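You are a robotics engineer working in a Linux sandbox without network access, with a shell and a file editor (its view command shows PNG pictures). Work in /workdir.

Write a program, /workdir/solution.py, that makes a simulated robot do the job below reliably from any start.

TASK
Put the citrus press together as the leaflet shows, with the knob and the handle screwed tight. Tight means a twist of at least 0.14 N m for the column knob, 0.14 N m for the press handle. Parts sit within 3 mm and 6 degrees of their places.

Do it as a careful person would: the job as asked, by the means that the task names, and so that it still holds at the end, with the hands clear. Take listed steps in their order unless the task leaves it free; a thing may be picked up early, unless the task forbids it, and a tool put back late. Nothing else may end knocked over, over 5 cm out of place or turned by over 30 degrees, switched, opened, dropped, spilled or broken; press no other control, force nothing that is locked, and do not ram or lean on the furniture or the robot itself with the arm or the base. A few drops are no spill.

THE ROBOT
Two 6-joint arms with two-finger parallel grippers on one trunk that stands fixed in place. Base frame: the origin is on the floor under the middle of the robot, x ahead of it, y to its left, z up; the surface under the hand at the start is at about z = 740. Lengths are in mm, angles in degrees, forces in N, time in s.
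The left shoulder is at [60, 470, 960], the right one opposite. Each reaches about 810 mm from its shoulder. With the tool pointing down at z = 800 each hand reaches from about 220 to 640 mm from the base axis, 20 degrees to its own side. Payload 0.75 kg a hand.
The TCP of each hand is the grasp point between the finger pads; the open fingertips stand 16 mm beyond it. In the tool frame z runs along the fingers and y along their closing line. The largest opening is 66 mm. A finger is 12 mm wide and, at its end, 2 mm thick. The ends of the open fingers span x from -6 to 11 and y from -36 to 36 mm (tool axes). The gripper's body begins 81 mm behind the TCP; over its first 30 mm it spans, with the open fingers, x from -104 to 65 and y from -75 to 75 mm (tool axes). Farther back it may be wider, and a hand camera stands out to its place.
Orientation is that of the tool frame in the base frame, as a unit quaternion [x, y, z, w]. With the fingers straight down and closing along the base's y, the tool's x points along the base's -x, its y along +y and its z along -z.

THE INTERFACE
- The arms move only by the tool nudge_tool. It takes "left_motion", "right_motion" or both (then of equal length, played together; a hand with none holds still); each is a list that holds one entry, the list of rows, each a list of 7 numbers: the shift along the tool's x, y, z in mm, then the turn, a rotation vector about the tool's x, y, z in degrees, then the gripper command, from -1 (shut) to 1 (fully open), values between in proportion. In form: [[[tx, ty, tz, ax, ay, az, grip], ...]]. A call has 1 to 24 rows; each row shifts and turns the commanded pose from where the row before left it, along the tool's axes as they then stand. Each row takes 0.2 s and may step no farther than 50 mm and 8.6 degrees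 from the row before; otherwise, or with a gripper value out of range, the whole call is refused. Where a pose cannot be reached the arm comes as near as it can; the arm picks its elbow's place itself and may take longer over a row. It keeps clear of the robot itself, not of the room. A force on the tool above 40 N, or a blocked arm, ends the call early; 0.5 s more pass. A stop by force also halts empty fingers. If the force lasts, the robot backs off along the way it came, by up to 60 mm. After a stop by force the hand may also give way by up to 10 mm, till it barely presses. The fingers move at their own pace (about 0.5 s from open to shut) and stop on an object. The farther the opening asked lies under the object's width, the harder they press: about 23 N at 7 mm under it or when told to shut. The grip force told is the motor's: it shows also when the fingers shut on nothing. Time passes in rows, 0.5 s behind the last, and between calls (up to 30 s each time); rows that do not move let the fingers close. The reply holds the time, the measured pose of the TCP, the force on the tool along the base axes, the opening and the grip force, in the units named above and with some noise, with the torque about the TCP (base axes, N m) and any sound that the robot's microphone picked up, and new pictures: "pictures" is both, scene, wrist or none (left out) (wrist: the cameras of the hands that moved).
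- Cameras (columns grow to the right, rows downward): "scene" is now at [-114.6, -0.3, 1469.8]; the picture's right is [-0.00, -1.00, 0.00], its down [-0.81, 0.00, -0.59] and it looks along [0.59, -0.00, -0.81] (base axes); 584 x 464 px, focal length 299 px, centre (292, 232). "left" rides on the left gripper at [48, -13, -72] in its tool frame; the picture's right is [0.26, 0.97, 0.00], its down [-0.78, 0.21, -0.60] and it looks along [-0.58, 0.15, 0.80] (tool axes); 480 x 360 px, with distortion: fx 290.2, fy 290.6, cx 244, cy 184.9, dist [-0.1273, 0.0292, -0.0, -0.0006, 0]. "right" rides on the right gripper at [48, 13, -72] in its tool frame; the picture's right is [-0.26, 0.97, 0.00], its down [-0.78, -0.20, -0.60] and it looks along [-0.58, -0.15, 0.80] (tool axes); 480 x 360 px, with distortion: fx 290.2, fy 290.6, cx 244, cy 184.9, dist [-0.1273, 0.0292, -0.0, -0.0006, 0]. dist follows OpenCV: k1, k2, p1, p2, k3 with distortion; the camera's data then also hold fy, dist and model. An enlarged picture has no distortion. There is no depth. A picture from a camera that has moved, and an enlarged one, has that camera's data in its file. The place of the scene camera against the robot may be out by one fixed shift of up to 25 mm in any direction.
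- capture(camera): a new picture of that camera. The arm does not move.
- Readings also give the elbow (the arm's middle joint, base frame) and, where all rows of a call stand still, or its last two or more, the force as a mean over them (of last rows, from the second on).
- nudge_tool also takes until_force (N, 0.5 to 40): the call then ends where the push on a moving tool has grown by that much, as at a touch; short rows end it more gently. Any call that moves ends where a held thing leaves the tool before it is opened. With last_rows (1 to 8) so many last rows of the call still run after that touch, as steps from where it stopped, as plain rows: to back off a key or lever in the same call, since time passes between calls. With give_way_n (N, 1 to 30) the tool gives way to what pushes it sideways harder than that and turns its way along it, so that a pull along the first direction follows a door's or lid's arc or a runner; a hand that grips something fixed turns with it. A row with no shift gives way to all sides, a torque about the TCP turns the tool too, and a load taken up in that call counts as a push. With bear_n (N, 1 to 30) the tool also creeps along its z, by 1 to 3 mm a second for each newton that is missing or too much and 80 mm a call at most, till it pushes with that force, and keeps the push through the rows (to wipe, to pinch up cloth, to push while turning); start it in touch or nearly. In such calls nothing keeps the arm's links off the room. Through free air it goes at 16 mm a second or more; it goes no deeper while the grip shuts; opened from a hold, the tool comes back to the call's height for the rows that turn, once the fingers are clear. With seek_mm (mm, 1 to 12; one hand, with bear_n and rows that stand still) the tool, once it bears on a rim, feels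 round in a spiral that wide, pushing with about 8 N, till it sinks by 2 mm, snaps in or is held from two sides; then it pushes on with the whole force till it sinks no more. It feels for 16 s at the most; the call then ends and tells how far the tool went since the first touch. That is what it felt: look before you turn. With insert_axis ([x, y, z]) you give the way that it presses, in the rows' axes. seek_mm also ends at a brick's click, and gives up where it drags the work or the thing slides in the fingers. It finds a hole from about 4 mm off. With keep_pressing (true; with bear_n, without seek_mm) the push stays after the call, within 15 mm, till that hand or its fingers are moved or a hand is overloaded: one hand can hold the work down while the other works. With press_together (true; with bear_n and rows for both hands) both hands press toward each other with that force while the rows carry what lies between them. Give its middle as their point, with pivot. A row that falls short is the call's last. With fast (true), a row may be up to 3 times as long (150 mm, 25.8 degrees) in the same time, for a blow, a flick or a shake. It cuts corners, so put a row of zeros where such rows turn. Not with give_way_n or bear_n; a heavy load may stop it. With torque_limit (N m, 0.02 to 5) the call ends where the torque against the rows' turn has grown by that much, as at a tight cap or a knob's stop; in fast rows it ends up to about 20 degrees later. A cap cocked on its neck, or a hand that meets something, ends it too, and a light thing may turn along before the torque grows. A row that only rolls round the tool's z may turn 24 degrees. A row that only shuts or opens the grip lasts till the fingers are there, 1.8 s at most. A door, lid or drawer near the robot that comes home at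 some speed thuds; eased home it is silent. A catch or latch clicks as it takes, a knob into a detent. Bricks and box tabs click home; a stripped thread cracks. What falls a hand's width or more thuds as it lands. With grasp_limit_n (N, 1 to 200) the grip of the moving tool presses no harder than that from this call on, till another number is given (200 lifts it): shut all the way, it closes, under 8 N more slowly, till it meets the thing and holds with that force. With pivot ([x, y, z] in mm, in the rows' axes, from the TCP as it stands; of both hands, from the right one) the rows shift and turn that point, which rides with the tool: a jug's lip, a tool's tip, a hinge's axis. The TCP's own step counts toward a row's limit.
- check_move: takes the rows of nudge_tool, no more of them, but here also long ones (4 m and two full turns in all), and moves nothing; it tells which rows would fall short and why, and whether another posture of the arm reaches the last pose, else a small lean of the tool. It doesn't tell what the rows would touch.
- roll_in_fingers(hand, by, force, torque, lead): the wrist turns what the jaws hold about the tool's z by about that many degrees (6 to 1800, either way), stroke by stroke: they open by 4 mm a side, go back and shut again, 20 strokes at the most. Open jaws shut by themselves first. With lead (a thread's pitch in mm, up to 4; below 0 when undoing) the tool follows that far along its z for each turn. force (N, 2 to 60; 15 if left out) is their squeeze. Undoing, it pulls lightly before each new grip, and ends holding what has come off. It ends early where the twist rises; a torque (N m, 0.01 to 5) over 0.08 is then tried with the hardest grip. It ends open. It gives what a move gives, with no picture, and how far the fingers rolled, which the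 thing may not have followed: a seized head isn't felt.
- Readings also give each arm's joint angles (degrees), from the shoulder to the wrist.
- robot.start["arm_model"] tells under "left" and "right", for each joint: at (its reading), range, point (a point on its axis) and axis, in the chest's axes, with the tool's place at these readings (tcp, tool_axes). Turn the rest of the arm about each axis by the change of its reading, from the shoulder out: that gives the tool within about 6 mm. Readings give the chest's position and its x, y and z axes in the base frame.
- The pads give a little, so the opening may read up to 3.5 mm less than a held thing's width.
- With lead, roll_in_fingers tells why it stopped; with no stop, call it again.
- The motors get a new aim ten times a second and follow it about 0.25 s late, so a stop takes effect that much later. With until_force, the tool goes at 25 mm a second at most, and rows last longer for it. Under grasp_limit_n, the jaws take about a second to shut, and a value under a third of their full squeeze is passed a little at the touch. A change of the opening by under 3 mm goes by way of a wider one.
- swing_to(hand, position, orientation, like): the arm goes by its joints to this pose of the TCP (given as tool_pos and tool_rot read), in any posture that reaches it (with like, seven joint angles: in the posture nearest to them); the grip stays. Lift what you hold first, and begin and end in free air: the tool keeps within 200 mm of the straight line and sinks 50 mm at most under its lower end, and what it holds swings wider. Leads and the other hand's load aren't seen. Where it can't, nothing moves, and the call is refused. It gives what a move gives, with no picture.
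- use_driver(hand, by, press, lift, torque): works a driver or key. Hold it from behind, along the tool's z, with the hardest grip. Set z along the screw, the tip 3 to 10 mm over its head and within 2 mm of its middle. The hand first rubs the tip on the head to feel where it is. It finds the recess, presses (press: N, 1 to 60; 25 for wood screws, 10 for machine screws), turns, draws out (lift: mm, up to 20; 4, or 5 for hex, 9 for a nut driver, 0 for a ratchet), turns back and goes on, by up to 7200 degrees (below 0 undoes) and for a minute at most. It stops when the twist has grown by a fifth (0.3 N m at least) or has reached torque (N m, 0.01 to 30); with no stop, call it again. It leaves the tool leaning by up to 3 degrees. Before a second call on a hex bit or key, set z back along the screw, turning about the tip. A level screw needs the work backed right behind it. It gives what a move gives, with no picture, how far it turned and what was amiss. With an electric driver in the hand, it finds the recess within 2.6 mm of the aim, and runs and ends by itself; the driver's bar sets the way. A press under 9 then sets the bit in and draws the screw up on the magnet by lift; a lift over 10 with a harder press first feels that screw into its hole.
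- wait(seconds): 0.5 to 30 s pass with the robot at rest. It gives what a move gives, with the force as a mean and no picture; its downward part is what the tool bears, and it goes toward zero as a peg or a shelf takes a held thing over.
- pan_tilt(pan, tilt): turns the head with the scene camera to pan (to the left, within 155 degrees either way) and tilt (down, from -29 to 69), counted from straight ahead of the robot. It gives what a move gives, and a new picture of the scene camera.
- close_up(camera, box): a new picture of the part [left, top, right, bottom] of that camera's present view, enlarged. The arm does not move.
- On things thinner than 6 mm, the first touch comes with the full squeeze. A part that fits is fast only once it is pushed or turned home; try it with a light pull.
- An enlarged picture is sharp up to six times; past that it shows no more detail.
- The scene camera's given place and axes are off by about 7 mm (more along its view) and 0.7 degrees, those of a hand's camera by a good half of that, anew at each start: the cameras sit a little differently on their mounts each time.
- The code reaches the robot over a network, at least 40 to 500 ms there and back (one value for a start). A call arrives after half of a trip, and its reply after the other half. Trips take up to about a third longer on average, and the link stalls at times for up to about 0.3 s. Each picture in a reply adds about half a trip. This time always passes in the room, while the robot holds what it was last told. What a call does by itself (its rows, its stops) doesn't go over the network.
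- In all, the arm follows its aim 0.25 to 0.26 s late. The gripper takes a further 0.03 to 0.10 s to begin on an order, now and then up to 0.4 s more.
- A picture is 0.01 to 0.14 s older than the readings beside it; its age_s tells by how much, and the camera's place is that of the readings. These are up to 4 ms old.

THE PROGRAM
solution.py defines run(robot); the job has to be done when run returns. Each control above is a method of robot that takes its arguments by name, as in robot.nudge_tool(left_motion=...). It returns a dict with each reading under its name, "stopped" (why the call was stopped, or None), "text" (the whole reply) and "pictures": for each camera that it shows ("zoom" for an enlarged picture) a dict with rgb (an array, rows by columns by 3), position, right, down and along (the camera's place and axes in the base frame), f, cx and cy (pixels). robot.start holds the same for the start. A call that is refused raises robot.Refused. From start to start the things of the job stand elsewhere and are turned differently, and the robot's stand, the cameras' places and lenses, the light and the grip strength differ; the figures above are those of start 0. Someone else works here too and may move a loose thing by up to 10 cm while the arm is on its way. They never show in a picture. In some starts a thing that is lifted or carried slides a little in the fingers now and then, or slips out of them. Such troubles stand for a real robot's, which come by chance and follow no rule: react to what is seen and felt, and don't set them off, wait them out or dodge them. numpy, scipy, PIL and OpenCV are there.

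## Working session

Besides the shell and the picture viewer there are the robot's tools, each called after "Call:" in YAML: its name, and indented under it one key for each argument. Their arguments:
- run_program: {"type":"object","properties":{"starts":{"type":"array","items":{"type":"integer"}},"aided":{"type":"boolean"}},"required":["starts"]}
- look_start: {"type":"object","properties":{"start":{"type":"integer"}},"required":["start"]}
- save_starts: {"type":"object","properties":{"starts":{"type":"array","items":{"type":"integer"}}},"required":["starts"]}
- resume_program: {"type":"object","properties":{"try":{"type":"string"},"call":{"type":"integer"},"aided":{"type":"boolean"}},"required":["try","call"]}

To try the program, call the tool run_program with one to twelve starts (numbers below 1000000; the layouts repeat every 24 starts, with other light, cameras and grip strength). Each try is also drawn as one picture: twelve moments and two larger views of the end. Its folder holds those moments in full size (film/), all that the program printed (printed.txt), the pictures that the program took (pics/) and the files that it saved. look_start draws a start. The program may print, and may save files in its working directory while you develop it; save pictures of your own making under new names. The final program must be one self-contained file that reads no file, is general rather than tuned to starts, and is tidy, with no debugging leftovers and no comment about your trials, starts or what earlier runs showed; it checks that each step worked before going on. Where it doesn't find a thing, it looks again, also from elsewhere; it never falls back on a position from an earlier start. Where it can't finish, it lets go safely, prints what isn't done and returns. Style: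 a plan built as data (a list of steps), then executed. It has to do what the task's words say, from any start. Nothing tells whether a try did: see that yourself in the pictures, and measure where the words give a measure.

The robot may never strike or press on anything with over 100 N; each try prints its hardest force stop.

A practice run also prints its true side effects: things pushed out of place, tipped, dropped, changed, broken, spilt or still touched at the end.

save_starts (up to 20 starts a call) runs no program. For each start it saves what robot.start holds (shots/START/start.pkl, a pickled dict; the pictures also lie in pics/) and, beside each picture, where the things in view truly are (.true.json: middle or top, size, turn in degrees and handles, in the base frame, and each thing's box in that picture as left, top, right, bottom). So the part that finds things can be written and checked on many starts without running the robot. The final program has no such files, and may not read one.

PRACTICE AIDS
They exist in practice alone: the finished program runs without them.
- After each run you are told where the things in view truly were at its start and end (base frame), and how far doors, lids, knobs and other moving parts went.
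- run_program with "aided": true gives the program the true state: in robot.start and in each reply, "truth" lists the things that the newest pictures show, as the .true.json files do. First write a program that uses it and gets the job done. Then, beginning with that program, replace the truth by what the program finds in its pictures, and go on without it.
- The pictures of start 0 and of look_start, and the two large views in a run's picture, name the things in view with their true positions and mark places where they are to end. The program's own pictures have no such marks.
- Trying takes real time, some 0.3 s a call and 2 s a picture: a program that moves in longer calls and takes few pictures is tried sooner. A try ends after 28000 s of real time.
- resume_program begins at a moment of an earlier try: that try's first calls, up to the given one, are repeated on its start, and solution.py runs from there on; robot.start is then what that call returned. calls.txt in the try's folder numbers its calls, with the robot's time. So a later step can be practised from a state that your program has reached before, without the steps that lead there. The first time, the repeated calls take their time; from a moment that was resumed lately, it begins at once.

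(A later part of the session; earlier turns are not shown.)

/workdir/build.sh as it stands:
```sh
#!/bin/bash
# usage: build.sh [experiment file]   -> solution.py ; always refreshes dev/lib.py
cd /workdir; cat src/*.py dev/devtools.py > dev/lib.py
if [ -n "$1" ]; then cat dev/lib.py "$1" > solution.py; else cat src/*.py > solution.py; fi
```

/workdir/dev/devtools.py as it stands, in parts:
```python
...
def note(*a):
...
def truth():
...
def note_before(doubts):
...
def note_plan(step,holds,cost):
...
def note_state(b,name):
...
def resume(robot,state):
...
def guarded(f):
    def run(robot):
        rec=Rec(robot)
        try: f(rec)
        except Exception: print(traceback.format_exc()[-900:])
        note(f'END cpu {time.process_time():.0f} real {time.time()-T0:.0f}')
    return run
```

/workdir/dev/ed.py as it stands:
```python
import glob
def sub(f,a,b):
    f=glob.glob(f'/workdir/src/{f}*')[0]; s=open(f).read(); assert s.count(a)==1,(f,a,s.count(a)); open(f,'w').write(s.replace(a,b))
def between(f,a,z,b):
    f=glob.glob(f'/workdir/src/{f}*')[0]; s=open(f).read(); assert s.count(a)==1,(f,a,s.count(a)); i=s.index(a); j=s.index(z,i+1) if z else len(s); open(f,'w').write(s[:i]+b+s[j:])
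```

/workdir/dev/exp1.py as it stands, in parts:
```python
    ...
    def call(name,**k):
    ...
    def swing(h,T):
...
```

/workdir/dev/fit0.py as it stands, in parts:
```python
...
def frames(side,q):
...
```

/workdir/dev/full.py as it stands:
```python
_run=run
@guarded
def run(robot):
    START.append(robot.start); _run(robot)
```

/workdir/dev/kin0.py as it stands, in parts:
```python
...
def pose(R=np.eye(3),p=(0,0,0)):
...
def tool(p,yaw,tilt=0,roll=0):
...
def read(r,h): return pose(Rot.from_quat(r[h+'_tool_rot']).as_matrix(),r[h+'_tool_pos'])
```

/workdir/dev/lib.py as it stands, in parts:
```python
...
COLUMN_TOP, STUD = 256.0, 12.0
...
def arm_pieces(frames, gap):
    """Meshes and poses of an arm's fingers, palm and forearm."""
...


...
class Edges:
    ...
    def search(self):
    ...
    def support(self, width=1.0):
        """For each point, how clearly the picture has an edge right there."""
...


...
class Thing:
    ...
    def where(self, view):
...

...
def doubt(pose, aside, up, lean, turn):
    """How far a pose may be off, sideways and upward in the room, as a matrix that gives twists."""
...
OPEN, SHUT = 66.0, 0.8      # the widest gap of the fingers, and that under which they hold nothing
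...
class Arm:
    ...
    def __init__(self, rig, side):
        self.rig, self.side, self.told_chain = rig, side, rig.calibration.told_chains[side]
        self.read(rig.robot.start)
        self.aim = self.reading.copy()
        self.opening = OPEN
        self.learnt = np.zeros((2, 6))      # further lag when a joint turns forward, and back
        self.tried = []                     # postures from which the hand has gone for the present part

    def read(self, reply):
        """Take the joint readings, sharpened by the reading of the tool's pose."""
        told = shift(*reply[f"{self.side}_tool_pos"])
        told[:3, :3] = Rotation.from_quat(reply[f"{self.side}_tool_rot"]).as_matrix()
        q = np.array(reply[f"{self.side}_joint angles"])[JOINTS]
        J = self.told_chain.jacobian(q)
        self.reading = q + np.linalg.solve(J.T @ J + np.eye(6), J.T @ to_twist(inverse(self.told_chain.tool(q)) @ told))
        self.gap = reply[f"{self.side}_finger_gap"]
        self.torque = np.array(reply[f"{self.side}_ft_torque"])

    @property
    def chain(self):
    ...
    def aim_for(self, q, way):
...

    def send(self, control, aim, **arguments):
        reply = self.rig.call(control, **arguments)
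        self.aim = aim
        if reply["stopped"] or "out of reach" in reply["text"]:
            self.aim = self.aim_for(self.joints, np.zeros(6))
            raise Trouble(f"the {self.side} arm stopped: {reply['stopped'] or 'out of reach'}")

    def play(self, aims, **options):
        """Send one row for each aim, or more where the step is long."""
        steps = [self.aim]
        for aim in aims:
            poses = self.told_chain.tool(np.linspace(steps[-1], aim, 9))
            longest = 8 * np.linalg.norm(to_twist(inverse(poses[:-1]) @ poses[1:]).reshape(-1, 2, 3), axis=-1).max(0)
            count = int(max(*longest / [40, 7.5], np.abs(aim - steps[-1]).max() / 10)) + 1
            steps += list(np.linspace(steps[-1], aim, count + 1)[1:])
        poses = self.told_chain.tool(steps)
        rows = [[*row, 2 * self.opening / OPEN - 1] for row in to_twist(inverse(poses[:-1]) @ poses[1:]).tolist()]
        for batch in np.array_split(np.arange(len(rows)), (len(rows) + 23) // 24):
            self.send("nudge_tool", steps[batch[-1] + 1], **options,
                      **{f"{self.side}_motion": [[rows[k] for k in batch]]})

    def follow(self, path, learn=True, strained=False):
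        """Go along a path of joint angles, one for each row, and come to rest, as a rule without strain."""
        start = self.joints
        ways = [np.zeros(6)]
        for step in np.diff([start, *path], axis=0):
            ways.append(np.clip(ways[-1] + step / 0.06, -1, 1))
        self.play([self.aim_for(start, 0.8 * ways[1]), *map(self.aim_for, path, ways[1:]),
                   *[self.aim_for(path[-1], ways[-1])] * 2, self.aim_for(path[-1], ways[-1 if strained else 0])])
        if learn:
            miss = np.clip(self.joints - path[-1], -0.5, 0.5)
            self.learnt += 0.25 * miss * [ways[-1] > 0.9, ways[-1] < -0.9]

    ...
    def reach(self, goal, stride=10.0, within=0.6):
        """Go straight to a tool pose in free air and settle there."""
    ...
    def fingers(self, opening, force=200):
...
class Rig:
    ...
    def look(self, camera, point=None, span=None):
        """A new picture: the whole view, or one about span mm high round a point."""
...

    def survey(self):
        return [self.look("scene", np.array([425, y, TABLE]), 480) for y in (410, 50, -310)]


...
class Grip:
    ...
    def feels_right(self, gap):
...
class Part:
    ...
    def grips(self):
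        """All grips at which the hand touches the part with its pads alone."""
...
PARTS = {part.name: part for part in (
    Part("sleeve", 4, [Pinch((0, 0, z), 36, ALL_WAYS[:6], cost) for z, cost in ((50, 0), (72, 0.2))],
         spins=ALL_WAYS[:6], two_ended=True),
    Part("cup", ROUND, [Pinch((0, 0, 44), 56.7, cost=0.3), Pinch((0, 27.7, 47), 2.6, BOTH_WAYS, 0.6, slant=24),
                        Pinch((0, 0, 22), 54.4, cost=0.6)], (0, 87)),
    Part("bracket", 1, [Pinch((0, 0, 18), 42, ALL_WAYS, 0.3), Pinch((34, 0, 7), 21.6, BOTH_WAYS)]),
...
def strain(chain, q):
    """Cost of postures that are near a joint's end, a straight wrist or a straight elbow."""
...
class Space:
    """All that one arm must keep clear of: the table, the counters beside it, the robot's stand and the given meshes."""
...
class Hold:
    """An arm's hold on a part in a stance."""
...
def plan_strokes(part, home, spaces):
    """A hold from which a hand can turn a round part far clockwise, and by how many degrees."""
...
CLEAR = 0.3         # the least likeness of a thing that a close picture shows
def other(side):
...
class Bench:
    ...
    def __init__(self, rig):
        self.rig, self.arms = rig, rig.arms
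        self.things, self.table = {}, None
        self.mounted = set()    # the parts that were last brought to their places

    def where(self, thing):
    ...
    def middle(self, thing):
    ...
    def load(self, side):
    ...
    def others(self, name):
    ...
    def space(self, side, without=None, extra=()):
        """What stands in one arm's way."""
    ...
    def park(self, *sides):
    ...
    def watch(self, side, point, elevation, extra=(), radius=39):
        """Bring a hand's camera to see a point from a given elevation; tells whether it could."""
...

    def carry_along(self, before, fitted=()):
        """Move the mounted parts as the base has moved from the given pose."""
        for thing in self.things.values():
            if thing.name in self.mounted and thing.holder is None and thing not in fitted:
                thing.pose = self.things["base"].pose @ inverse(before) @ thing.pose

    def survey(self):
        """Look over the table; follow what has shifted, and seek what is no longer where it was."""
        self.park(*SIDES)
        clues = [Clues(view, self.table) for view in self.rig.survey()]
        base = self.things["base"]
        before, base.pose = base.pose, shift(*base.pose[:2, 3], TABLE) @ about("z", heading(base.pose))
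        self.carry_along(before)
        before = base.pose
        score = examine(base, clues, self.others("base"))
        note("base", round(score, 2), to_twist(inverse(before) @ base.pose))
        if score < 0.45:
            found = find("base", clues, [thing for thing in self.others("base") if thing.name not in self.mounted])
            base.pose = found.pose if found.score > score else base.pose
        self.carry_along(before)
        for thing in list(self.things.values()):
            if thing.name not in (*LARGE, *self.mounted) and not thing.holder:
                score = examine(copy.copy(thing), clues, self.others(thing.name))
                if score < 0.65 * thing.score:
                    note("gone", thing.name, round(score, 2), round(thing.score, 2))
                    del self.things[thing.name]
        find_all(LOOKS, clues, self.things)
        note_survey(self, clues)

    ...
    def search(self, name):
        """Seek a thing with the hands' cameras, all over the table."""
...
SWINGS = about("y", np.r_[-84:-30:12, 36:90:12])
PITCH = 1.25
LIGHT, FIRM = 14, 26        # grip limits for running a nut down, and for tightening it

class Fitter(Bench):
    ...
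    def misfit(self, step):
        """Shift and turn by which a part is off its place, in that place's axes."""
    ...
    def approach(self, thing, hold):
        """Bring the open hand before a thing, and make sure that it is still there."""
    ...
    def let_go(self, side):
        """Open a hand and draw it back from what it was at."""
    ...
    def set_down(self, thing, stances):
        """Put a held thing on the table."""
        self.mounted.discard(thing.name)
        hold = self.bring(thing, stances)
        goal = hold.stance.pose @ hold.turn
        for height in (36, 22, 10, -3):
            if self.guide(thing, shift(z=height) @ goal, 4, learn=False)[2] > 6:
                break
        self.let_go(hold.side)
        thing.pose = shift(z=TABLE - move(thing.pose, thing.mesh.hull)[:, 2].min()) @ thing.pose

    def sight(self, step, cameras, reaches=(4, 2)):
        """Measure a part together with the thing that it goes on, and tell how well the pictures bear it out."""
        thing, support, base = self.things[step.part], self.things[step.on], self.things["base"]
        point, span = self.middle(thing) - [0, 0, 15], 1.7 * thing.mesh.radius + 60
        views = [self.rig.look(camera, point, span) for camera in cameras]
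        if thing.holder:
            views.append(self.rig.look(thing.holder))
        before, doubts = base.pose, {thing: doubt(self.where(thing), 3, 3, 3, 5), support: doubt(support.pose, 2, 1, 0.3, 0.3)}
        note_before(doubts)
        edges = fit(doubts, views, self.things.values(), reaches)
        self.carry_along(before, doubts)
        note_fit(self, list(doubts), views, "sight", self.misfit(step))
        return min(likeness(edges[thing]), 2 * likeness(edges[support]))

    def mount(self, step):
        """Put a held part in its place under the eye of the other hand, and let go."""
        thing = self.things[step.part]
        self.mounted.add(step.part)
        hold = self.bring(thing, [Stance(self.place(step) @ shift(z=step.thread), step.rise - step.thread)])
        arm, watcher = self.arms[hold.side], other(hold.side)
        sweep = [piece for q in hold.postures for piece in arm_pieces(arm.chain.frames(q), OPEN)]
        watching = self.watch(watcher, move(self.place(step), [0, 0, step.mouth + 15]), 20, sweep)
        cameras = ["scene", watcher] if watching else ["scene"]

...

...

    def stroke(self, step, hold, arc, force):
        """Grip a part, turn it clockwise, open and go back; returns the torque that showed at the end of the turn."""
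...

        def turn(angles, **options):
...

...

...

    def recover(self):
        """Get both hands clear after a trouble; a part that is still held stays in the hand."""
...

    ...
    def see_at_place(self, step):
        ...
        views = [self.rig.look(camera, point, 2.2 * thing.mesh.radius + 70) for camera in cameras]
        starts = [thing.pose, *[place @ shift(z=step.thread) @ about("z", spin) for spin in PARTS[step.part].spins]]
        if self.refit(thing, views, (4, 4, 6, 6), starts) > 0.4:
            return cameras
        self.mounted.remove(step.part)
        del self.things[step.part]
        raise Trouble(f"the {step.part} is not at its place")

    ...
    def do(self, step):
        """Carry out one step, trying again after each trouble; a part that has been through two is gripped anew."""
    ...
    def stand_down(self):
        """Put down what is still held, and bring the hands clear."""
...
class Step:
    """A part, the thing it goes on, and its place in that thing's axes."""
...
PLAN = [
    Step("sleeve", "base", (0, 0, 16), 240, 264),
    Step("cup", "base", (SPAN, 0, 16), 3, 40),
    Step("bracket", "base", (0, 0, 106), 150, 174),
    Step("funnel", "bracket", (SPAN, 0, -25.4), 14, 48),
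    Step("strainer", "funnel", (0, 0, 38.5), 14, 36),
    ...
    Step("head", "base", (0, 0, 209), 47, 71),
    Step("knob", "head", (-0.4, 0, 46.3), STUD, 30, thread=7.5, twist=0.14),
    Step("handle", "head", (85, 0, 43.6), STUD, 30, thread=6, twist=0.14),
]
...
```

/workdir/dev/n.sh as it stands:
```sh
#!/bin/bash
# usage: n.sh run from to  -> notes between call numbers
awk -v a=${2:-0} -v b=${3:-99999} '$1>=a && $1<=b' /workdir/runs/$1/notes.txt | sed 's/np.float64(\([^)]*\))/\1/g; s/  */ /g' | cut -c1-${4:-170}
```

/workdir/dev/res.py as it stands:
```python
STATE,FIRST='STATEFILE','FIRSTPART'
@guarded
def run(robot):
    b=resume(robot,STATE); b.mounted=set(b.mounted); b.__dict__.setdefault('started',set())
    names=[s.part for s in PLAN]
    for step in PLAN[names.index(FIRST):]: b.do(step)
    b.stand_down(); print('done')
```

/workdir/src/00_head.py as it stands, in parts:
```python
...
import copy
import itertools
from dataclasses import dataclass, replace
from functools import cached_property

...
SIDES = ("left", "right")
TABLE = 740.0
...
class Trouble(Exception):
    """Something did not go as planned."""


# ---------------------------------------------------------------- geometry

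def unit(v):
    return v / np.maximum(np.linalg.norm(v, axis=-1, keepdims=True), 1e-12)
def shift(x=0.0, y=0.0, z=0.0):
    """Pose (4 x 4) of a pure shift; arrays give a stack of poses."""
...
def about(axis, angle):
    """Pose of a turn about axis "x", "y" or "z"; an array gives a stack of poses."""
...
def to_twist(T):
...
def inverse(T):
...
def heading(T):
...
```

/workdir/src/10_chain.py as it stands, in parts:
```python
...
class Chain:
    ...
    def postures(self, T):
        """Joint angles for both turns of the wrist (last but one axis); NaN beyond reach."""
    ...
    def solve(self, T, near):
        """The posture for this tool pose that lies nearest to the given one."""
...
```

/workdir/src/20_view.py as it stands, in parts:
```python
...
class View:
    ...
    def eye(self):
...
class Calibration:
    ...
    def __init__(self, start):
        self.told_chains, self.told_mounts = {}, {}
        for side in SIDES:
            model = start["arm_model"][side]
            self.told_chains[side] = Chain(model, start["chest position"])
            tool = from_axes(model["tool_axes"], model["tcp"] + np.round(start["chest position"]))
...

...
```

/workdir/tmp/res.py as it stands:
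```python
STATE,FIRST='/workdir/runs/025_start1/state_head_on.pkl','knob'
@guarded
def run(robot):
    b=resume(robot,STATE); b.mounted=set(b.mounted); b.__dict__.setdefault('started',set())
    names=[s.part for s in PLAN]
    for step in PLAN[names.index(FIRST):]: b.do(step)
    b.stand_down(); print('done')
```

```bash
cd /workdir/dev; cat > e3.py <<'EOF'
from ed import *
between('50','    def send(','    def play(','''    def send(self, control, aim, **arguments):
        reply = self.rig.call(control, **arguments)
        self.aim = aim
        if reply["stopped"] or "out of reach" in reply["text"]:
            self.aim = self.aim_for(self.joints, np.zeros(6))
            raise Stop(f"the {self.side} arm stopped: {reply['stopped'] or 'out of reach'}")

''')
sub('00','''    """Something did not go as planned."""
''','''    """Something did not go as planned."""


class Stop(Trouble):
    """A move ended early."""
''')
sub('50','''    def follow(self, path, learn=True, strained=False):
        """Go along a path of joint angles, one for each row, and come to rest, as a rule without strain."""''','''    def follow(self, path, learn=True, **options):
        """Go along a path of joint angles, one for each row, and come to rest without strain."""''')
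sub('50','''self.aim_for(path[-1], ways[-1 if strained else 0])])''','''self.aim_for(path[-1], ways[0])], **options)''')
sub('50','''        self.torque = np.array(reply[f"{self.side}_ft_torque"])
''','')
between('70','    def stroke(','    def recover','''    def arc(self, step, hold, angles):
        """Postures in which the hand has turned by these angles, clockwise round the part as last seen."""
        arm, place = self.arms[hold.side], self.place(step)
        centre = shift(*self.things[step.part].pose[:3, 3] - place[:3, 3]) @ place @ hold.turn
        path = [arm.joints]
        for angle in angles:
            path.append(arm.chain.solve(centre @ about("z", -angle) @ hold.grip.pose, path[-1]))
        if not np.isfinite(path).all():
            raise Trouble(f"the {hold.side} arm cannot reach")
        return path[1:]

    def stroke(self, step, hold, angles, force, **limit):
        """Grip a part, turn it through some angles, open and go back; tells whether a torque limit ended the turn."""
        arm, path = self.arms[hold.side], self.arc(step, hold, angles)
        start = arm.chain.tool(path[0])
        if np.linalg.norm((arm.pose - start)[:3, 3] * [1, 1, 0.5]) > 1.3:
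            arm.reach(start, within=1.3)
        arm.fingers(0, force)
        if not hold.grip.feels_right(arm.gap):
            raise Trouble(f"the {step.part} is not between the fingers")
        try:
            arm.follow(path[1:], learn=False, **limit)
        except Stop as stop:
            note("stop", stop, arm.gap)
            if not re.search("torque|twist", str(stop)):
                raise
            arm.fingers(hold.grip.opening)
            arm.swing(arm.joints)
            return True
        note("stroke", force, arm.gap, (arm.pose - arm.chain.tool(path[-1]))[:3, 3])
        arm.fingers(hold.grip.opening)
        arm.follow(path[-2::-1])
        return False

    def screw(self, step):
        """Run a part down its thread with a grip too light to shift the press, then tighten it in short, firm strokes."""
        thing = self.things[step.part]
        self.park(*SIDES)
        spaces = {side: self.space(side, step.part) for side in SIDES}
        hold, arc = plan_strokes(PARTS[step.part], self.place(step) @ shift(z=step.thread / 2), spaces)
        note_plan(step, [hold], arc)
        arm, watcher = self.arms[hold.side], other(hold.side)
        self.approach(thing, hold)
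        sweep = [piece for q in hold.postures[::3] for piece in arm_pieces(arm.chain.frames(q), OPEN)]
        cameras = ["scene", hold.side] + [watcher] * self.watch(watcher, self.middle(thing), 15, sweep)
        self.started.add(step.part)

        def height():
            if self.sight(step, cameras, (16, 8, 4, 2)) < CLEAR:
                raise Trouble(f"the {step.part} does not look as it should")
            return self.misfit(step)[2]

        force, heights = LIGHT, [height()]
        while len(heights) < 14:
            for _ in range(0, 360, arc):
                self.stroke(step, hold, np.linspace(0, arc, int(arc / 6.5) + 2), force)
            heights.append(height())
            if heights[-2] - heights[-1] > PITCH / 2.5:
                continue
            note_down(self, step, hold, height)
            for _ in range(6 if heights[-1] < 2 else 0):
                if self.stroke(step, hold, np.linspace(0, 24, 17), FIRM, torque_limit=1.5 * step.twist):
                    self.let_go(hold.side)
                    return
                height()
            force = min(force + 2, 2 * LIGHT)
        raise Trouble(f"the {step.part} does not come tight")

''')
sub('70','LIGHT, FIRM = 14, 26 ','LIGHT, FIRM = 4.5, 26')
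sub('00','import itertools\n','import itertools\nimport re\n')
s=open('devtools.py').read()
s=s.replace("SEEN=[]\n","SEEN=[]\ndef note_down(*a): pass\n")
open('devtools.py','w').write(s)
EOF
python3 e3.py; cat > exp14.py <<'EOF'
@guarded
def run(robot):
    global note_down
    b=resume(robot,'/workdir/runs/028_start1/state_knob_down.pkl')
    def ladder(b,step,hold,height):
        note_state(b,step.part+'_down'); arm=b.arms[hold.side]; name={'knob':'column knob','handle':'press handle'}[step.part]
        def tr(label,*a):
            b.rig.look(other(hold.side)); t=truth(); k,h=t[name],t['press head']; note(label,k['centre'],k['yaw'],'head',h['centre'],h['yaw'],'rel',k['yaw']-h['yaw'],*a)
        tr('seated')
        for limit in (.08,.12,.16,.2,.25,.3,.4):
            height(); n=CALLS[0]
            ok=b.stroke(step,hold,np.linspace(0,24,17),FIRM,torque_limit=limit); tr(f'limit {limit}',ok)
        b.let_go(hold.side); raise StopIteration
    step=PLAN[7]; spaces={side:Space(b.arms[side],[(t.mesh,t.pose) for t in b.others('knob')]) for side in SIDES}
    side='right'; arm=b.arms[side]; grip=b.grips[side]; place=b.place(step)
    turns=about('z',np.arange(0,360,1.)); turn=turns[np.linalg.norm(to_twist(inverse(arm.pose)@place@turns@grip.pose)[:,3:],axis=1).argmin()]
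    hold=Hold(None,side,grip,turn,None)
    def height():
        b.sight(step,['scene','right','left'],(16,8,4,2))
    try: ladder(b,step,hold,height)
    except StopIteration: pass
    note_down=ladder
    try: b.do(PLAN[8])
    except StopIteration: pass
    b.stand_down()
EOF
cd ..; ./build.sh dev/exp14.py; python3 -c "import solution"
```

```text
(no output)
```

Call:
resume_program:
  try: "028_start1"
  call: 1031
  aided: true

```text
start 1: the program ran to its end; ended at 2716 s after 501 calls; force stops 0; side effects: none; picture: runs/029_start1/film.png
truly, at the start (base frame, mm): press base middle [451.0, -30.0, 874.0], turned -90.0 degrees; juice cup middle [317.0, -167.0, 768.0], turned -87.0 degrees; spacer sleeve middle [599.0, 35.0, 785.0], turned 58.0 degrees; ring bracket middle [567.0, 252.0, 754.0], turned 85.0 degrees; juice funnel middle [339.0, -311.0, 770.0], turned 85.0 degrees; strainer cone middle [479.0, -186.0, 761.0], turned 152.0 degrees; coil spring middle [292.0, 67.0, 777.0], turned 111.0 degrees; press head middle [381.0, 329.0, 768.0], turned 4.0 degrees; column knob middle [435.0, -388.0, 754.0], turned 109.0 degrees; press handle middle [543.0, -462.0, 789.0], turned 97.0 degrees; drying ring middle [339.0, -311.0, 760.0], turned 85.0 degrees; peg board middle [498.0, -345.0, 751.0], turned -90.0 degrees; leaflet middle [676.0, -323.0, 873.0], turned -89.0 degrees
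truly, at the end (base frame, mm): press base middle [460.0, -54.0, 874.0], turned -108.0 degrees; juice cup middle [426.0, -44.0, 784.0], turned 65.0 degrees; ring bracket middle [459.0, -54.0, 859.0], turned -108.0 degrees; juice funnel middle [426.0, -43.0, 844.0], turned -50.0 degrees; strainer cone middle [424.0, -43.0, 878.0], turned -152.0 degrees; coil spring middle [517.0, -73.0, 912.0], turned 110.0 degrees; press head middle [463.0, -55.0, 977.0], turned -108.0 degrees; column knob middle [517.0, -72.0, 1011.0], turned 113.0 degrees; press handle middle [435.0, -47.0, 1042.0], turned 57.0 degrees; blue glass cloth middle [258.0, 764.0, 755.0]; drying ring middle [339.0, -311.0, 760.0], turned 85.0 degrees
1042 nudge_tool stopped in row 6 (right hand): the torque grew by the amount asked; th None
1089 nudge_tool stopped in row 3 (right hand): the torque grew by the amount asked; th None
With the handle: the handle or its place does not look as it should.
With the handle: the handle or its place does not look as it should.
```

```bash
cd /workdir; dev/n.sh 029_start1 690 1999 250 | sed 's/\.0,/,/g; s/\.0\]/]/g' | awk '/stroke 4.5/{n++; if(n%4!=1) next} {print}' | cut -c1-200
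```

```text
1032 1769s STATE knob_down
1033 1769s seated [511, -30, 1011] 143.0 head [454, -30, 977] -90.0 rel 233.0
1036 1769s sight knob [-0.2 -0.3 0. -0.3 -1. 0. ] moved [ 0. 2.6 -0.2 0.7] [-0. 0.3 -0. 0.2] like 50/32/19 51/33/32
1042 1782s !! nudge_tool stopped in row 6 (right hand): the torque grew by the amount asked; the commanded pose is now the measured one None
1042 1782s stop the right arm stopped: stopped in row 6 (right hand): the torque grew by the amount asked; the commanded pose is now the measured one 32.5
1046 1785s limit 0.08 [511, -31, 1011] 138.0 head [454, -31, 977] -90.0 rel 228.0 True
1049 1785s sight knob [-0.2 -0.3 0. -0.3 -1. 0. ] moved [ 0.3 -0. -0.1 1.8] [ 0.3 0.1 -0.3 0.1] like 34/25/20 48/28/32
1055 1801s stroke 26 31.3 [ 2.8 -2.4 0.1]
1059 1808s limit 0.12 [512, -35, 1011] 129.0 head [455, -33, 977] -92.0 rel 221.0 False
1062 1808s sight knob [-0.3 -0.3 0.2 -0.4 -1.4 0. ] moved [ 1.3 -3.4 -0.1 0.8] [ 1.2 -2.2 -0.2 1.3] like 9/21/22 38/27/36
1065 1821s stroke 26 29.7 [ 5.8 -4.9 -0.2]
1069 1828s limit 0.16 [514, -44, 1011] 125.0 head [458, -38, 977] -96.0 rel 221.0 False
1072 1828s sight knob [-0.6 5.3 -1.4 -0. -1.9 0. ] moved [ 1.3 -9. -0.3 1.4] [ 1.4 -3. 0.7 0.7] like 19/15/34 28/19/29
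1076 1843s stroke 26 29.6 [ 6.3 -6.2 -0.6]
1080 1850s limit 0.2 [516, -55, 1011] 120.0 head [460, -44, 977] -100.0 rel 220.0 False
1083 1850s sight knob [ 0.5 5. -1.4 -0.1 -2.2 0. ] moved [ 1.5 -5.5 0.5 1.1] [ 2.8 -4.8 0.2 0.9] like 2/19/33 32/16/30
1089 1861s !! nudge_tool stopped in row 3 (right hand): the torque grew by the amount asked; the commanded pose is now the measured one None
1089 1861s stop the right arm stopped: stopped in row 3 (right hand): the torque grew by the amount asked; the commanded pose is now the measured one 29.9
1093 1864s limit 0.25 [516, -55, 1011] 120.0 head [460, -45, 977] -100.0 rel 220.0 True
1096 1864s sight knob [ 0. 7.3 -1.6 0.4 -2.7 0. ] moved [ 0.4 -4.9 0.2 2.1] [ 0.2 -2.1 0.1 0.7] like 7/31/21 24/8/20
1101 1877s stroke 26 29.9 [ 5.2 -6. -0.9]
1105 1884s limit 0.3 [517, -64, 1011] 116.0 head [462, -50, 977] -104.0 rel 220.0 False
1108 1884s sight knob [ 0.4 17.5 -4.3 0.4 -2. -0. ] moved [ 0.9 -9.7 -1.4 3.1] [1.8 0.5 1.7 0.2] like 14/11/14 14/6/19
1114 1898s stroke 26 29.5 [ 4.8 -4.2 -0.9]
1118 1905s limit 0.4 [517, -72, 1011] 113.0 head [463, -55, 977] -108.0 rel 221.0 False
1129 1922s base 0.23 [-3.8 4. 0. -0. -0. 1.1]
1129 1922s survey leaf64 base73 peg 79 dryi56 hand87 missing [] cpu 23 real 1138
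1135 1941s refit handle [89] like 86/84
1137 1947s PLAN handle R36w26 0.0 [ -12.9 43.2 82.2 37.4 69. -122.9]
1143 1956s refit handle [85] like 78/85
1143 1956s approach moved [ 0.1 0.1 -0.2]
1147 1964s at grip [-0.2 0.6 0.5 0.1 -0. -0.1]
1148 1965s gap 23.5 26
1149 1968s slide [-1.1 0.6 -0.1]
1150 1970s slide [-0.1 0.1 1.6]
1153 1971s refit handle [65] like 57/77
1153 1971s in hand [-0.4 0.9 0. 0.4 -0. -1. ]
1153 1971s bring [46.5 15.6 77. 3.9 50.2 -8.4] [46.5 15.6 72.5 3.6 54.8 -8. ]
1159 1983s refit handle [62] like 57/58
1159 1983s in hand [ 0.5 0.2 -0.2 0.1 -0.5 -0.1]
1166 1991s sight handle [-7. 0.6 27.3 0.3 -0.5 0. ] moved [-0.2 -0.7 0.6 1.1] [-5. 2.6 0.1 0.1] like 58/14/26 10/13/5
1166 1991s PRINT With the handle: the handle or its place does not look as it should.
1166 1991s trace mount < fit_part < do
1167 1994s slide [0.4 0.2 0.4]
1170 1995s refit handle [62] like 56/57
1170 1995s in hand [ 0.4 0.8 -0.6 0.5 -0.8 -0.1]
1179 2010s base 0.6 [-0.1 0. 0. -0. -0. -0.1]
1179 2010s survey leaf64 base73 peg 79 dryi56 missing [] cpu 32 real 1256
1179 2010s bring [47.2 15.7 76.5 3. 51.1 -6.8] [47.3 15.7 72. 2.8 55.6 -6.5]
1184 2020s refit handle [62] like 57/60
1184 2020s in hand [-0.1 -0. -0.2 0.1 0.1 0.3]
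1191 2029s sight handle [-2.2 1.2 30.2 0.1 -0.3 0. ] moved [ 0.6 -0.4 0.1 1.1] [-0. 1.9 0.1 0. ] like 51/40/29 12/15/8
1191 2029s PRINT With the handle: the handle or its place does not look as it should.
1191 2029s trace mount < fit_part < do
1192 2032s slide [ 0.6 0.4 -0.7]
1195 2033s refit handle [60] like 48/50
1195 2033s in hand [-0.4 0.3 0.1 0.2 -0.4 0.1]
1197 2040s bring [ 23.3 40.8 87.2 28.6 76.6 -138. ] [ 23.3 34.7 86.2 28. 82.8 -134.5]
1203 2052s refit handle [70] like 58/70
1203 2052s in hand [-0.1 -0. -0.1 0.1 0.5 0.5]
1217 2077s base 0.61 [ 0.3 -0. 0. 0. -0. 0.1]
1217 2077s survey leaf64 base73 peg 79 dryi56 hand87 missing [] cpu 38 real 1354
1223 2087s refit handle [91] like 89/84
1225 2094s PLAN handle R36w26 0.0 [ 23.2 41.1 86.7 28.3 77. -139.7]
1232 2106s refit handle [88] like 81/85
1232 2106s approach moved [-0.2 0.2 -0.2]
1237 2116s at grip [-0.7 1.2 0.8 -0.2 -0.2 0.1]
1238 2117s gap 23.4 26
1239 2120s slide [ 0.4 -0. 0.6]
1240 2122s slide [-1.2 -0.1 0.8]
1243 2123s refit handle [69] like 51/77
1243 2123s in hand [-0.3 1.1 0.3 -0.2 0.1 -1. ]
1243 2123s bring [47.6 15.5 77.1 2.5 49.9 -6.7] [47.6 15.4 72.6 2.3 54.5 -6.4]
1249 2134s refit handle [59] like 47/52
1249 2134s in hand [ 0.2 0.1 -0.2 0.2 -0.6 -0. ]
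1257 2144s sight handle [-3.5 7.7 28.4 0.3 -0.9 -0. ] moved [ 0.3 -0.8 -0.3 0.9] [ 0.6 6.8 -1.1 0.6] like 38/56/9 38/18/15
1262 2148s sight handle [ 0.7 -0.2 21.4 -0.5 0.5 0. ] moved [-0.5 0.8 0.2 2.4] [ 0.4 1.5 -0.7 1. ] like 50/52/45 43/25/19
1263 2152s aim [-0.2 -0.3 -0.4]
1264 2154s entry [ 1.7 -0.4 2.7]
1268 2155s sight handle [-0.2 0.1 6.3 -0.2 -0.8 -0. ] moved [ 0.1 -0.2 -0.2 1.7] [ 0.6 0.4 -0.9 1.3] like 54/45/41 49/28/26
1274 2162s sight handle [-0.3 0.2 6.1 0. 0. -0. ] moved [-0.1 -0.2 -0.6 1.3] [ 0.1 -0.3 -0.5 0.6] like 59/58 46/37
1274 2162s STATE handle_on
1279 2176s PLAN handle R48w26 90.0 [ 37.5 19.6 76.6 41.1 55.5 -64.9]
1285 2185s refit handle [79] like 75/77
1285 2185s approach moved [0.1 0.6 0. ]
1293 2195s sight handle [-0.2 -0. 6.1 -0. -0.1 -0. ] moved [ 0. -0.3 -0.1 0.1] [-0. 0.5 -0.2 0.3] like 78/68/57 52/20/44
1298 2210s stroke 4.5 24.4 [-0.2 -0.4 0.9]
1328 2276s sight handle [-0.2 0. 4.9 -0.1 -0.1 -0. ] moved [-0.2 -0.3 -1.2 0.4] [-0.1 -0. 0. 0.2] like 76/61/47 48/10/36
1331 2287s stroke 4.5 24.7 [-0.6 0.2 0.1]
1356 2343s sight handle [-0.2 0. 3.8 0.1 -0.1 -0. ] moved [ 0.1 -0. -1.1 0.7] [ 0.1 -0. -0. 0.1] like 74/65/55 46/8/36
1362 2358s stroke 4.5 24.0 [-0. 0.4 -1.6]
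1390 2421s sight handle [-0.1 0. 2.5 0.1 -0.1 -0. ] moved [-0.1 -0.2 -1.1 0.4] [-0.1 -0.1 0.2 0.1] like 73/67/65 48/10/44
1393 2431s stroke 4.5 24.9 [-0.2 0.4 1.2]
1418 2488s sight handle [-0.3 -0.1 1.1 0.2 -0.1 -0. ] moved [-0. 0.2 -1.3 0.1] [-0.1 0.1 0.2 0.1] like 76/67/65 49/19/43
1421 2499s stroke 4.5 24.6 [ 0.7 0.3 -0.8]
1446 2556s sight handle [-0.2 0.1 0.9 -0. -0.1 -0. ] moved [-0.1 -0.4 -0.3 0.3] [ 0.1 -0. -0.1 0.1] like 78/60/65 47/19/44
1446 2556s STATE handle_down
1447 2556s seated [435, -47, 1043] 78.0 head [463, -55, 977] -108.0 rel 186.0
1450 2556s sight handle [-0.2 -0. 0.9 0.1 -0.1 -0. ] moved [ 0.1 0.1 -0.1 0.1] [-0. -0. -0.1 0.1] like 78/59/63 46/24/42
1452 2570s stroke 26 23.8 [ 0.6 1.2 -0.7]
1456 2577s limit 0.08 [435, -47, 1042] 63.0 head [463, -55, 977] -108.0 rel 171.0 False
1459 2577s sight handle [-0.2 -0. 0.9 0.1 -0.1 -0. ] moved [ 0. -0. 0. 0.4] [0. 0. 0. 0.1] like 79/66/63 46/18/43
1461 2585s stroke 26 23.2 [0.5 2.4 0.3]
1465 2592s limit 0.12 [435, -47, 1042] 57.0 head [463, -55, 977] -108.0 rel 165.0 False
1468 2592s sight handle [-0.2 0. 0.8 -0. -0. -0. ] moved [-0.1 -0.2 0. 1.2] [-0. 0.1 0. 0.1] like 78/60/67 46/15/43
1472 2607s stroke 26 23.1 [ 0.5 2.6 -0.1]
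1476 2614s limit 0.16 [435, -47, 1042] 57.0 head [463, -55, 977] -108.0 rel 165.0 False
1479 2614s sight handle [-0.3 0. 0.8 -0. -0. -0. ] moved [ 0. -0.2 -0. 0.6] [0. 0. 0. 0.1] like 79/64/65 48/12/44
1482 2626s stroke 26 22.5 [ 0.5 3.3 -2.1]
1486 2633s limit 0.2 [435, -47, 1042] 57.0 head [463, -55, 977] -108.0 rel 165.0 False
1489 2633s sight handle [-0.3 0.1 0.9 0. -0. -0. ] moved [0. 0.1 0. 0.6] [ 0. 0.1 -0. 0.1] like 77/59/61 48/10/41
1494 2648s stroke 26 22.8 [0.5 3.5 0.9]
1498 2655s limit 0.25 [435, -47, 1042] 57.0 head [463, -55, 977] -108.0 rel 165.0 False
1501 2655s sight handle [-0.3 0.1 0.8 0.1 -0. -0. ] moved [-0. -0.1 -0.1 0.1] [ 0. -0.1 -0. 0. ] like 77/66/59 47/21/40
1507 2670s stroke 26 22.0 [0.9 4. 1.2]
1511 2677s limit 0.3 [435, -47, 1042] 57.0 head [463, -55, 977] -108.0 rel 165.0 False
1514 2677s sight handle [-0.2 -0.1 0.8 0.4 -0. 0. ] moved [ 0.1 0.6 -0. 0.4] [-0. 0.1 -0. 0. ] like 74/65/61 47/16/40
1519 2690s stroke 26 22.5 [ 0.7 3.9 -1. ]
1523 2697s limit 0.4 [435, -47, 1042] 57.0 head [463, -55, 977] -108.0 rel 165.0 False
1532 2716s END cpu 64 real 2225
```

```bash
cd /workdir/dev; cat > e4.py <<'EOF'
from ed import *
sub('50','''            self.aim = self.aim_for(self.joints, np.zeros(6))
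            raise Stop(''','''            self.aim = self.reading
            raise Trouble(''')
sub('00','''

class Stop(Trouble):
    """A move ended early."""
''','')
sub('00','import re\n','')
sub('50','''    def follow(self, path, learn=True, **options):
        """Go along a path of joint angles, one for each row, and come to rest without strain."""''','''    def follow(self, path, learn=True, strained=False):
        """Go along a path of joint angles, one for each row, and come to rest, as a rule without strain."""''')
sub('50','''self.aim_for(path[-1], ways[0])], **options)''','''self.aim_for(path[-1], ways[-1 if strained else 0])])''')
sub('50','''        self.gap = reply[f"{self.side}_finger_gap"]
''','''        self.gap, self.torque = reply[f"{self.side}_finger_gap"], reply[f"{self.side}_ft_torque"]
''')
between('70','    def arc(','    def recover','''    def stroke(self, step, hold, stops, force):
        """Grip a part, turn it clockwise from stop to stop, open and go back; returns the torque at each stop."""
        arm, place = self.arms[hold.side], self.place(step)
        centre = shift(*self.things[step.part].pose[:3, 3] - place[:3, 3]) @ place @ hold.turn
        path, torques = [hold.postures[2]], []
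        if np.linalg.norm((arm.pose - centre @ hold.grip.pose)[:3, 3] * [1, 1, 0.5]) > 1.3:
            arm.reach(centre @ hold.grip.pose, within=1.3)
        if force:
            arm.fingers(0, force)
            if not hold.grip.feels_right(arm.gap):
                raise Trouble(f"the {step.part} is not between the fingers")
        path = [arm.chain.solve(centre @ hold.grip.pose, arm.joints)]
        for start, end in itertools.pairwise([0, *stops]):
            done = len(path)
            for angle in np.linspace(start, end, int((end - start) / 7) + 3)[1:]:
                path.append(arm.chain.solve(centre @ about("z", -angle) @ hold.grip.pose, path[-1]))
            if not np.isfinite(path).all():
                raise Trouble(f"the {hold.side} arm cannot reach")
            arm.follow(path[done:], learn=False, strained=True)
            torques.append(arm.torque[2])
        note("stroke", force, arm.gap, (arm.pose - arm.chain.tool(path[-1]))[:3, 3], np.round(100 * np.array(torques)))
        arm.fingers(hold.grip.opening)
        arm.follow(path[-2::-1])
        return np.array(torques)

    def height(self, step, cameras):
        """How far a part that is being screwed down still stands over its place."""
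        if self.sight(step, cameras, (16, 8, 4, 2)) < CLEAR:
            raise Trouble(f"the {step.part} does not look as it should")
        return self.misfit(step)[2]

    def tighten(self, step, hold, cameras):
        """Turn a seated part on in short, firm strokes; tells whether it bore the twist in two of them running.

        The joints' friction shows in the torque, so a stroke with open fingers is taken off.
        """
        borne = 0
        for _ in range(6):
            idle = self.stroke(step, hold, NUDGES, 0)
            twists = self.stroke(step, hold, NUDGES, FIRM) - idle
            note("twists", np.round(100 * twists))
            borne = borne + 1 if np.median(twists[1:]) > 1.15 * step.twist else 0
            if self.height(step, cameras) < SEATED and borne > 1:
                return True
        return False

    def screw(self, step):
        """Run a part down its thread, with a grip too light to shift the press, and tighten it."""
        thing = self.things[step.part]
        self.park(*SIDES)
        spaces = {side: self.space(side, step.part) for side in SIDES}
        hold, arc = plan_strokes(PARTS[step.part], self.place(step) @ shift(z=step.thread / 2), spaces)
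        note_plan(step, [hold], arc)
        arm, watcher = self.arms[hold.side], other(hold.side)
        self.approach(thing, hold)
        sweep = [piece for q in hold.postures[::3] for piece in arm_pieces(arm.chain.frames(q), OPEN)]
        cameras = ["scene", hold.side] + [watcher] * self.watch(watcher, self.middle(thing), 15, sweep)
        self.started.add(step.part)
        force, height = LIGHT, self.height(step, cameras)
        for _ in range(12):
            for _ in range(0, 360, arc):
                self.stroke(step, hold, [arc], force)
            before, height = height, self.height(step, cameras)
            if before - height < PITCH / 2.5:
                note_state(self, step.part + "_down")
                if height < SEATED and self.tighten(step, hold, cameras):
                    self.let_go(hold.side)
                    return
                force = min(force + 2, 2 * LIGHT)
        raise Trouble(f"the {step.part} does not come tight")

''')
sub('70','''        path, torques = [hold.postures[2]], []
''','')
sub('70','''        path = [arm.chain.solve(centre @ hold.grip.pose, arm.joints)]
''','''        path, torques = [arm.chain.solve(centre @ hold.grip.pose, arm.joints)], []
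''')
sub('70','PITCH = 1.25\n','''PITCH, SEATED = 1.25, 2.0   # of the threads, and how high a part may seem to stand that is screwed down
NUDGES = (6, 10, 14, 18)    # where a tightening stroke halts to read the torque
''')
sub('70','''        for side in SIDES:
            try:
                if self.load(side):''','''        for side, arm in self.arms.items():
            try:
                arm.swing(arm.joints)
                if self.load(side):''')
# mounted parts keep their nominal places on the base
sub('60','''        self.mounted = set()    # the parts that were last brought to their places''','''        self.mounted = {}       # the parts that were last brought to their places -> those, in the base's axes''')
between('60','    def carry_along(','    def survey','''    def carry_along(self, but=()):
        """Take the mounted parts to be in their places on the base."""
        for thing in self.things.values():
            if thing.name in self.mounted and thing.holder is None and thing not in but:
                thing.pose = self.things["base"].pose @ self.mounted[thing.name]

''')
sub('60','''        before, base.pose = base.pose, shift(*base.pose[:2, 3], TABLE) @ about("z", heading(base.pose))
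        self.carry_along(before)
        before = base.pose
''','''        base.pose = shift(*base.pose[:2, 3], TABLE) @ about("z", heading(base.pose))
        self.carry_along()
        note_before([base])
''')
sub('60','to_twist(inverse(before) @ base.pose))','to_twist(inverse(BEFORE["base"]) @ base.pose))')
sub('60','''            base.pose = found.pose if found.score > score else base.pose
        self.carry_along(before)
''','''            note("found base", round(found.score, 2), found.pose[:2, 3] - base.pose[:2, 3])
            base.pose = found.pose if found.score > score else base.pose
        self.carry_along()
''')
sub('70','''        thing, support, base = self.things[step.part], self.things[step.on], self.things["base"]''','''        thing, support = self.things[step.part], self.things[step.on]''')
sub('70','''        before, doubts = base.pose, {thing: doubt(self.where(thing), 3, 3, 3, 5), support: doubt(support.pose, 2, 1, 0.3, 0.3)}''','''        doubts = {thing: doubt(self.where(thing), 3, 3, 3, 5),
                  support: doubt(support.pose, 2, 1, 0.3, 1.5 if step.thread else 0.3)}''')
sub('70','self.carry_along(before, doubts)','self.carry_along(but=doubts)')
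sub('70','''        self.mounted.add(step.part)
''','''        self.mounted[step.part] = self.mounted.get(step.on, np.eye(4)) @ shift(*step.at)
''')
sub('70','self.mounted.discard(thing.name)','self.mounted.pop(thing.name, None)')
sub('70','''        self.mounted.remove(step.part)
        del self.things[step.part]
''','''        del self.mounted[step.part], self.things[step.part]
''')
sub('70','''        starts = [thing.pose, *[place @ shift(z=step.thread) @ about("z", spin) for spin in PARTS[step.part].spins]]''','''        starts = [place @ shift(z=height) @ about("z", spin)
                  for height in np.linspace(0, step.mouth, 5) for spin in PARTS[step.part].spins]''')
sub('75','''Step("handle", "head", (85, 0, 43.6), STUD, 30, thread=6, twist=0.14)''','''Step("handle", "head", (84.8, 0, 44.4), STUD, 30, thread=5.3, twist=0.14)''')
sub('75','(-0.4, 0, 46.3)','(-0.6, 0, 46.2)')
s=open('devtools.py').read()
s=s.replace("def note_down(*a): pass\n","")
open('devtools.py','w').write(s)
s=open('res.py').read()
s=s.replace("b.mounted=set(b.mounted); b.__dict__.setdefault('started',set())","pass")
open('res.py','w').write(s)
EOF
python3 e4.py; cd ..; ./build.sh dev/full.py; python3 -c "import solution"; grep -n "def see_at_place" -A16 src/70*
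```

```text
300:    def see_at_place(self, step):
301-        """Look whether a part that was brought to its place is there; returns the cameras that show it."""
302-        thing, place = self.things[step.part], self.place(step)
303-        point = move(place, thing.mesh.middle)
304-        able = (side for side in SIDES if self.watch(side, point, 36, [UNSEEN], thing.mesh.radius))
305-        cameras = ["scene", *itertools.islice(able, 1)]
306-        views = [self.rig.look(camera, point, 2.2 * thing.mesh.radius + 70) for camera in cameras]
307-        starts = [place @ shift(z=height) @ about("z", spin)
308-                  for height in np.linspace(0, step.mouth, 5) for spin in PARTS[step.part].spins]
309-        if self.refit(thing, views, (4, 4, 6, 6), starts) > 0.4:
310-            return cameras
311-        del self.mounted[step.part], self.things[step.part]
312-        raise Trouble(f"the {step.part} is not at its place")
313-
314-    def fit_part(self, step):
315-        """One try at bringing a part from where it is to its place; tells whether it sits there."""
316-        if step.part in self.mounted:
```

```bash
cd /workdir; sed -i "s/note(f'END cpu {time.process_time():.0f} real {time.time()-T0:.0f}')/note(f'END cpu {time.process_time():.0f} real {time.time()-T0:.0f} rss {__import__(\"resource\").getrusage(0).ru_maxrss\/\/1024}')/" dev/devtools.py; ./build.sh dev/full.py; python3 -c "import solution"
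```

```text
(no output)
```

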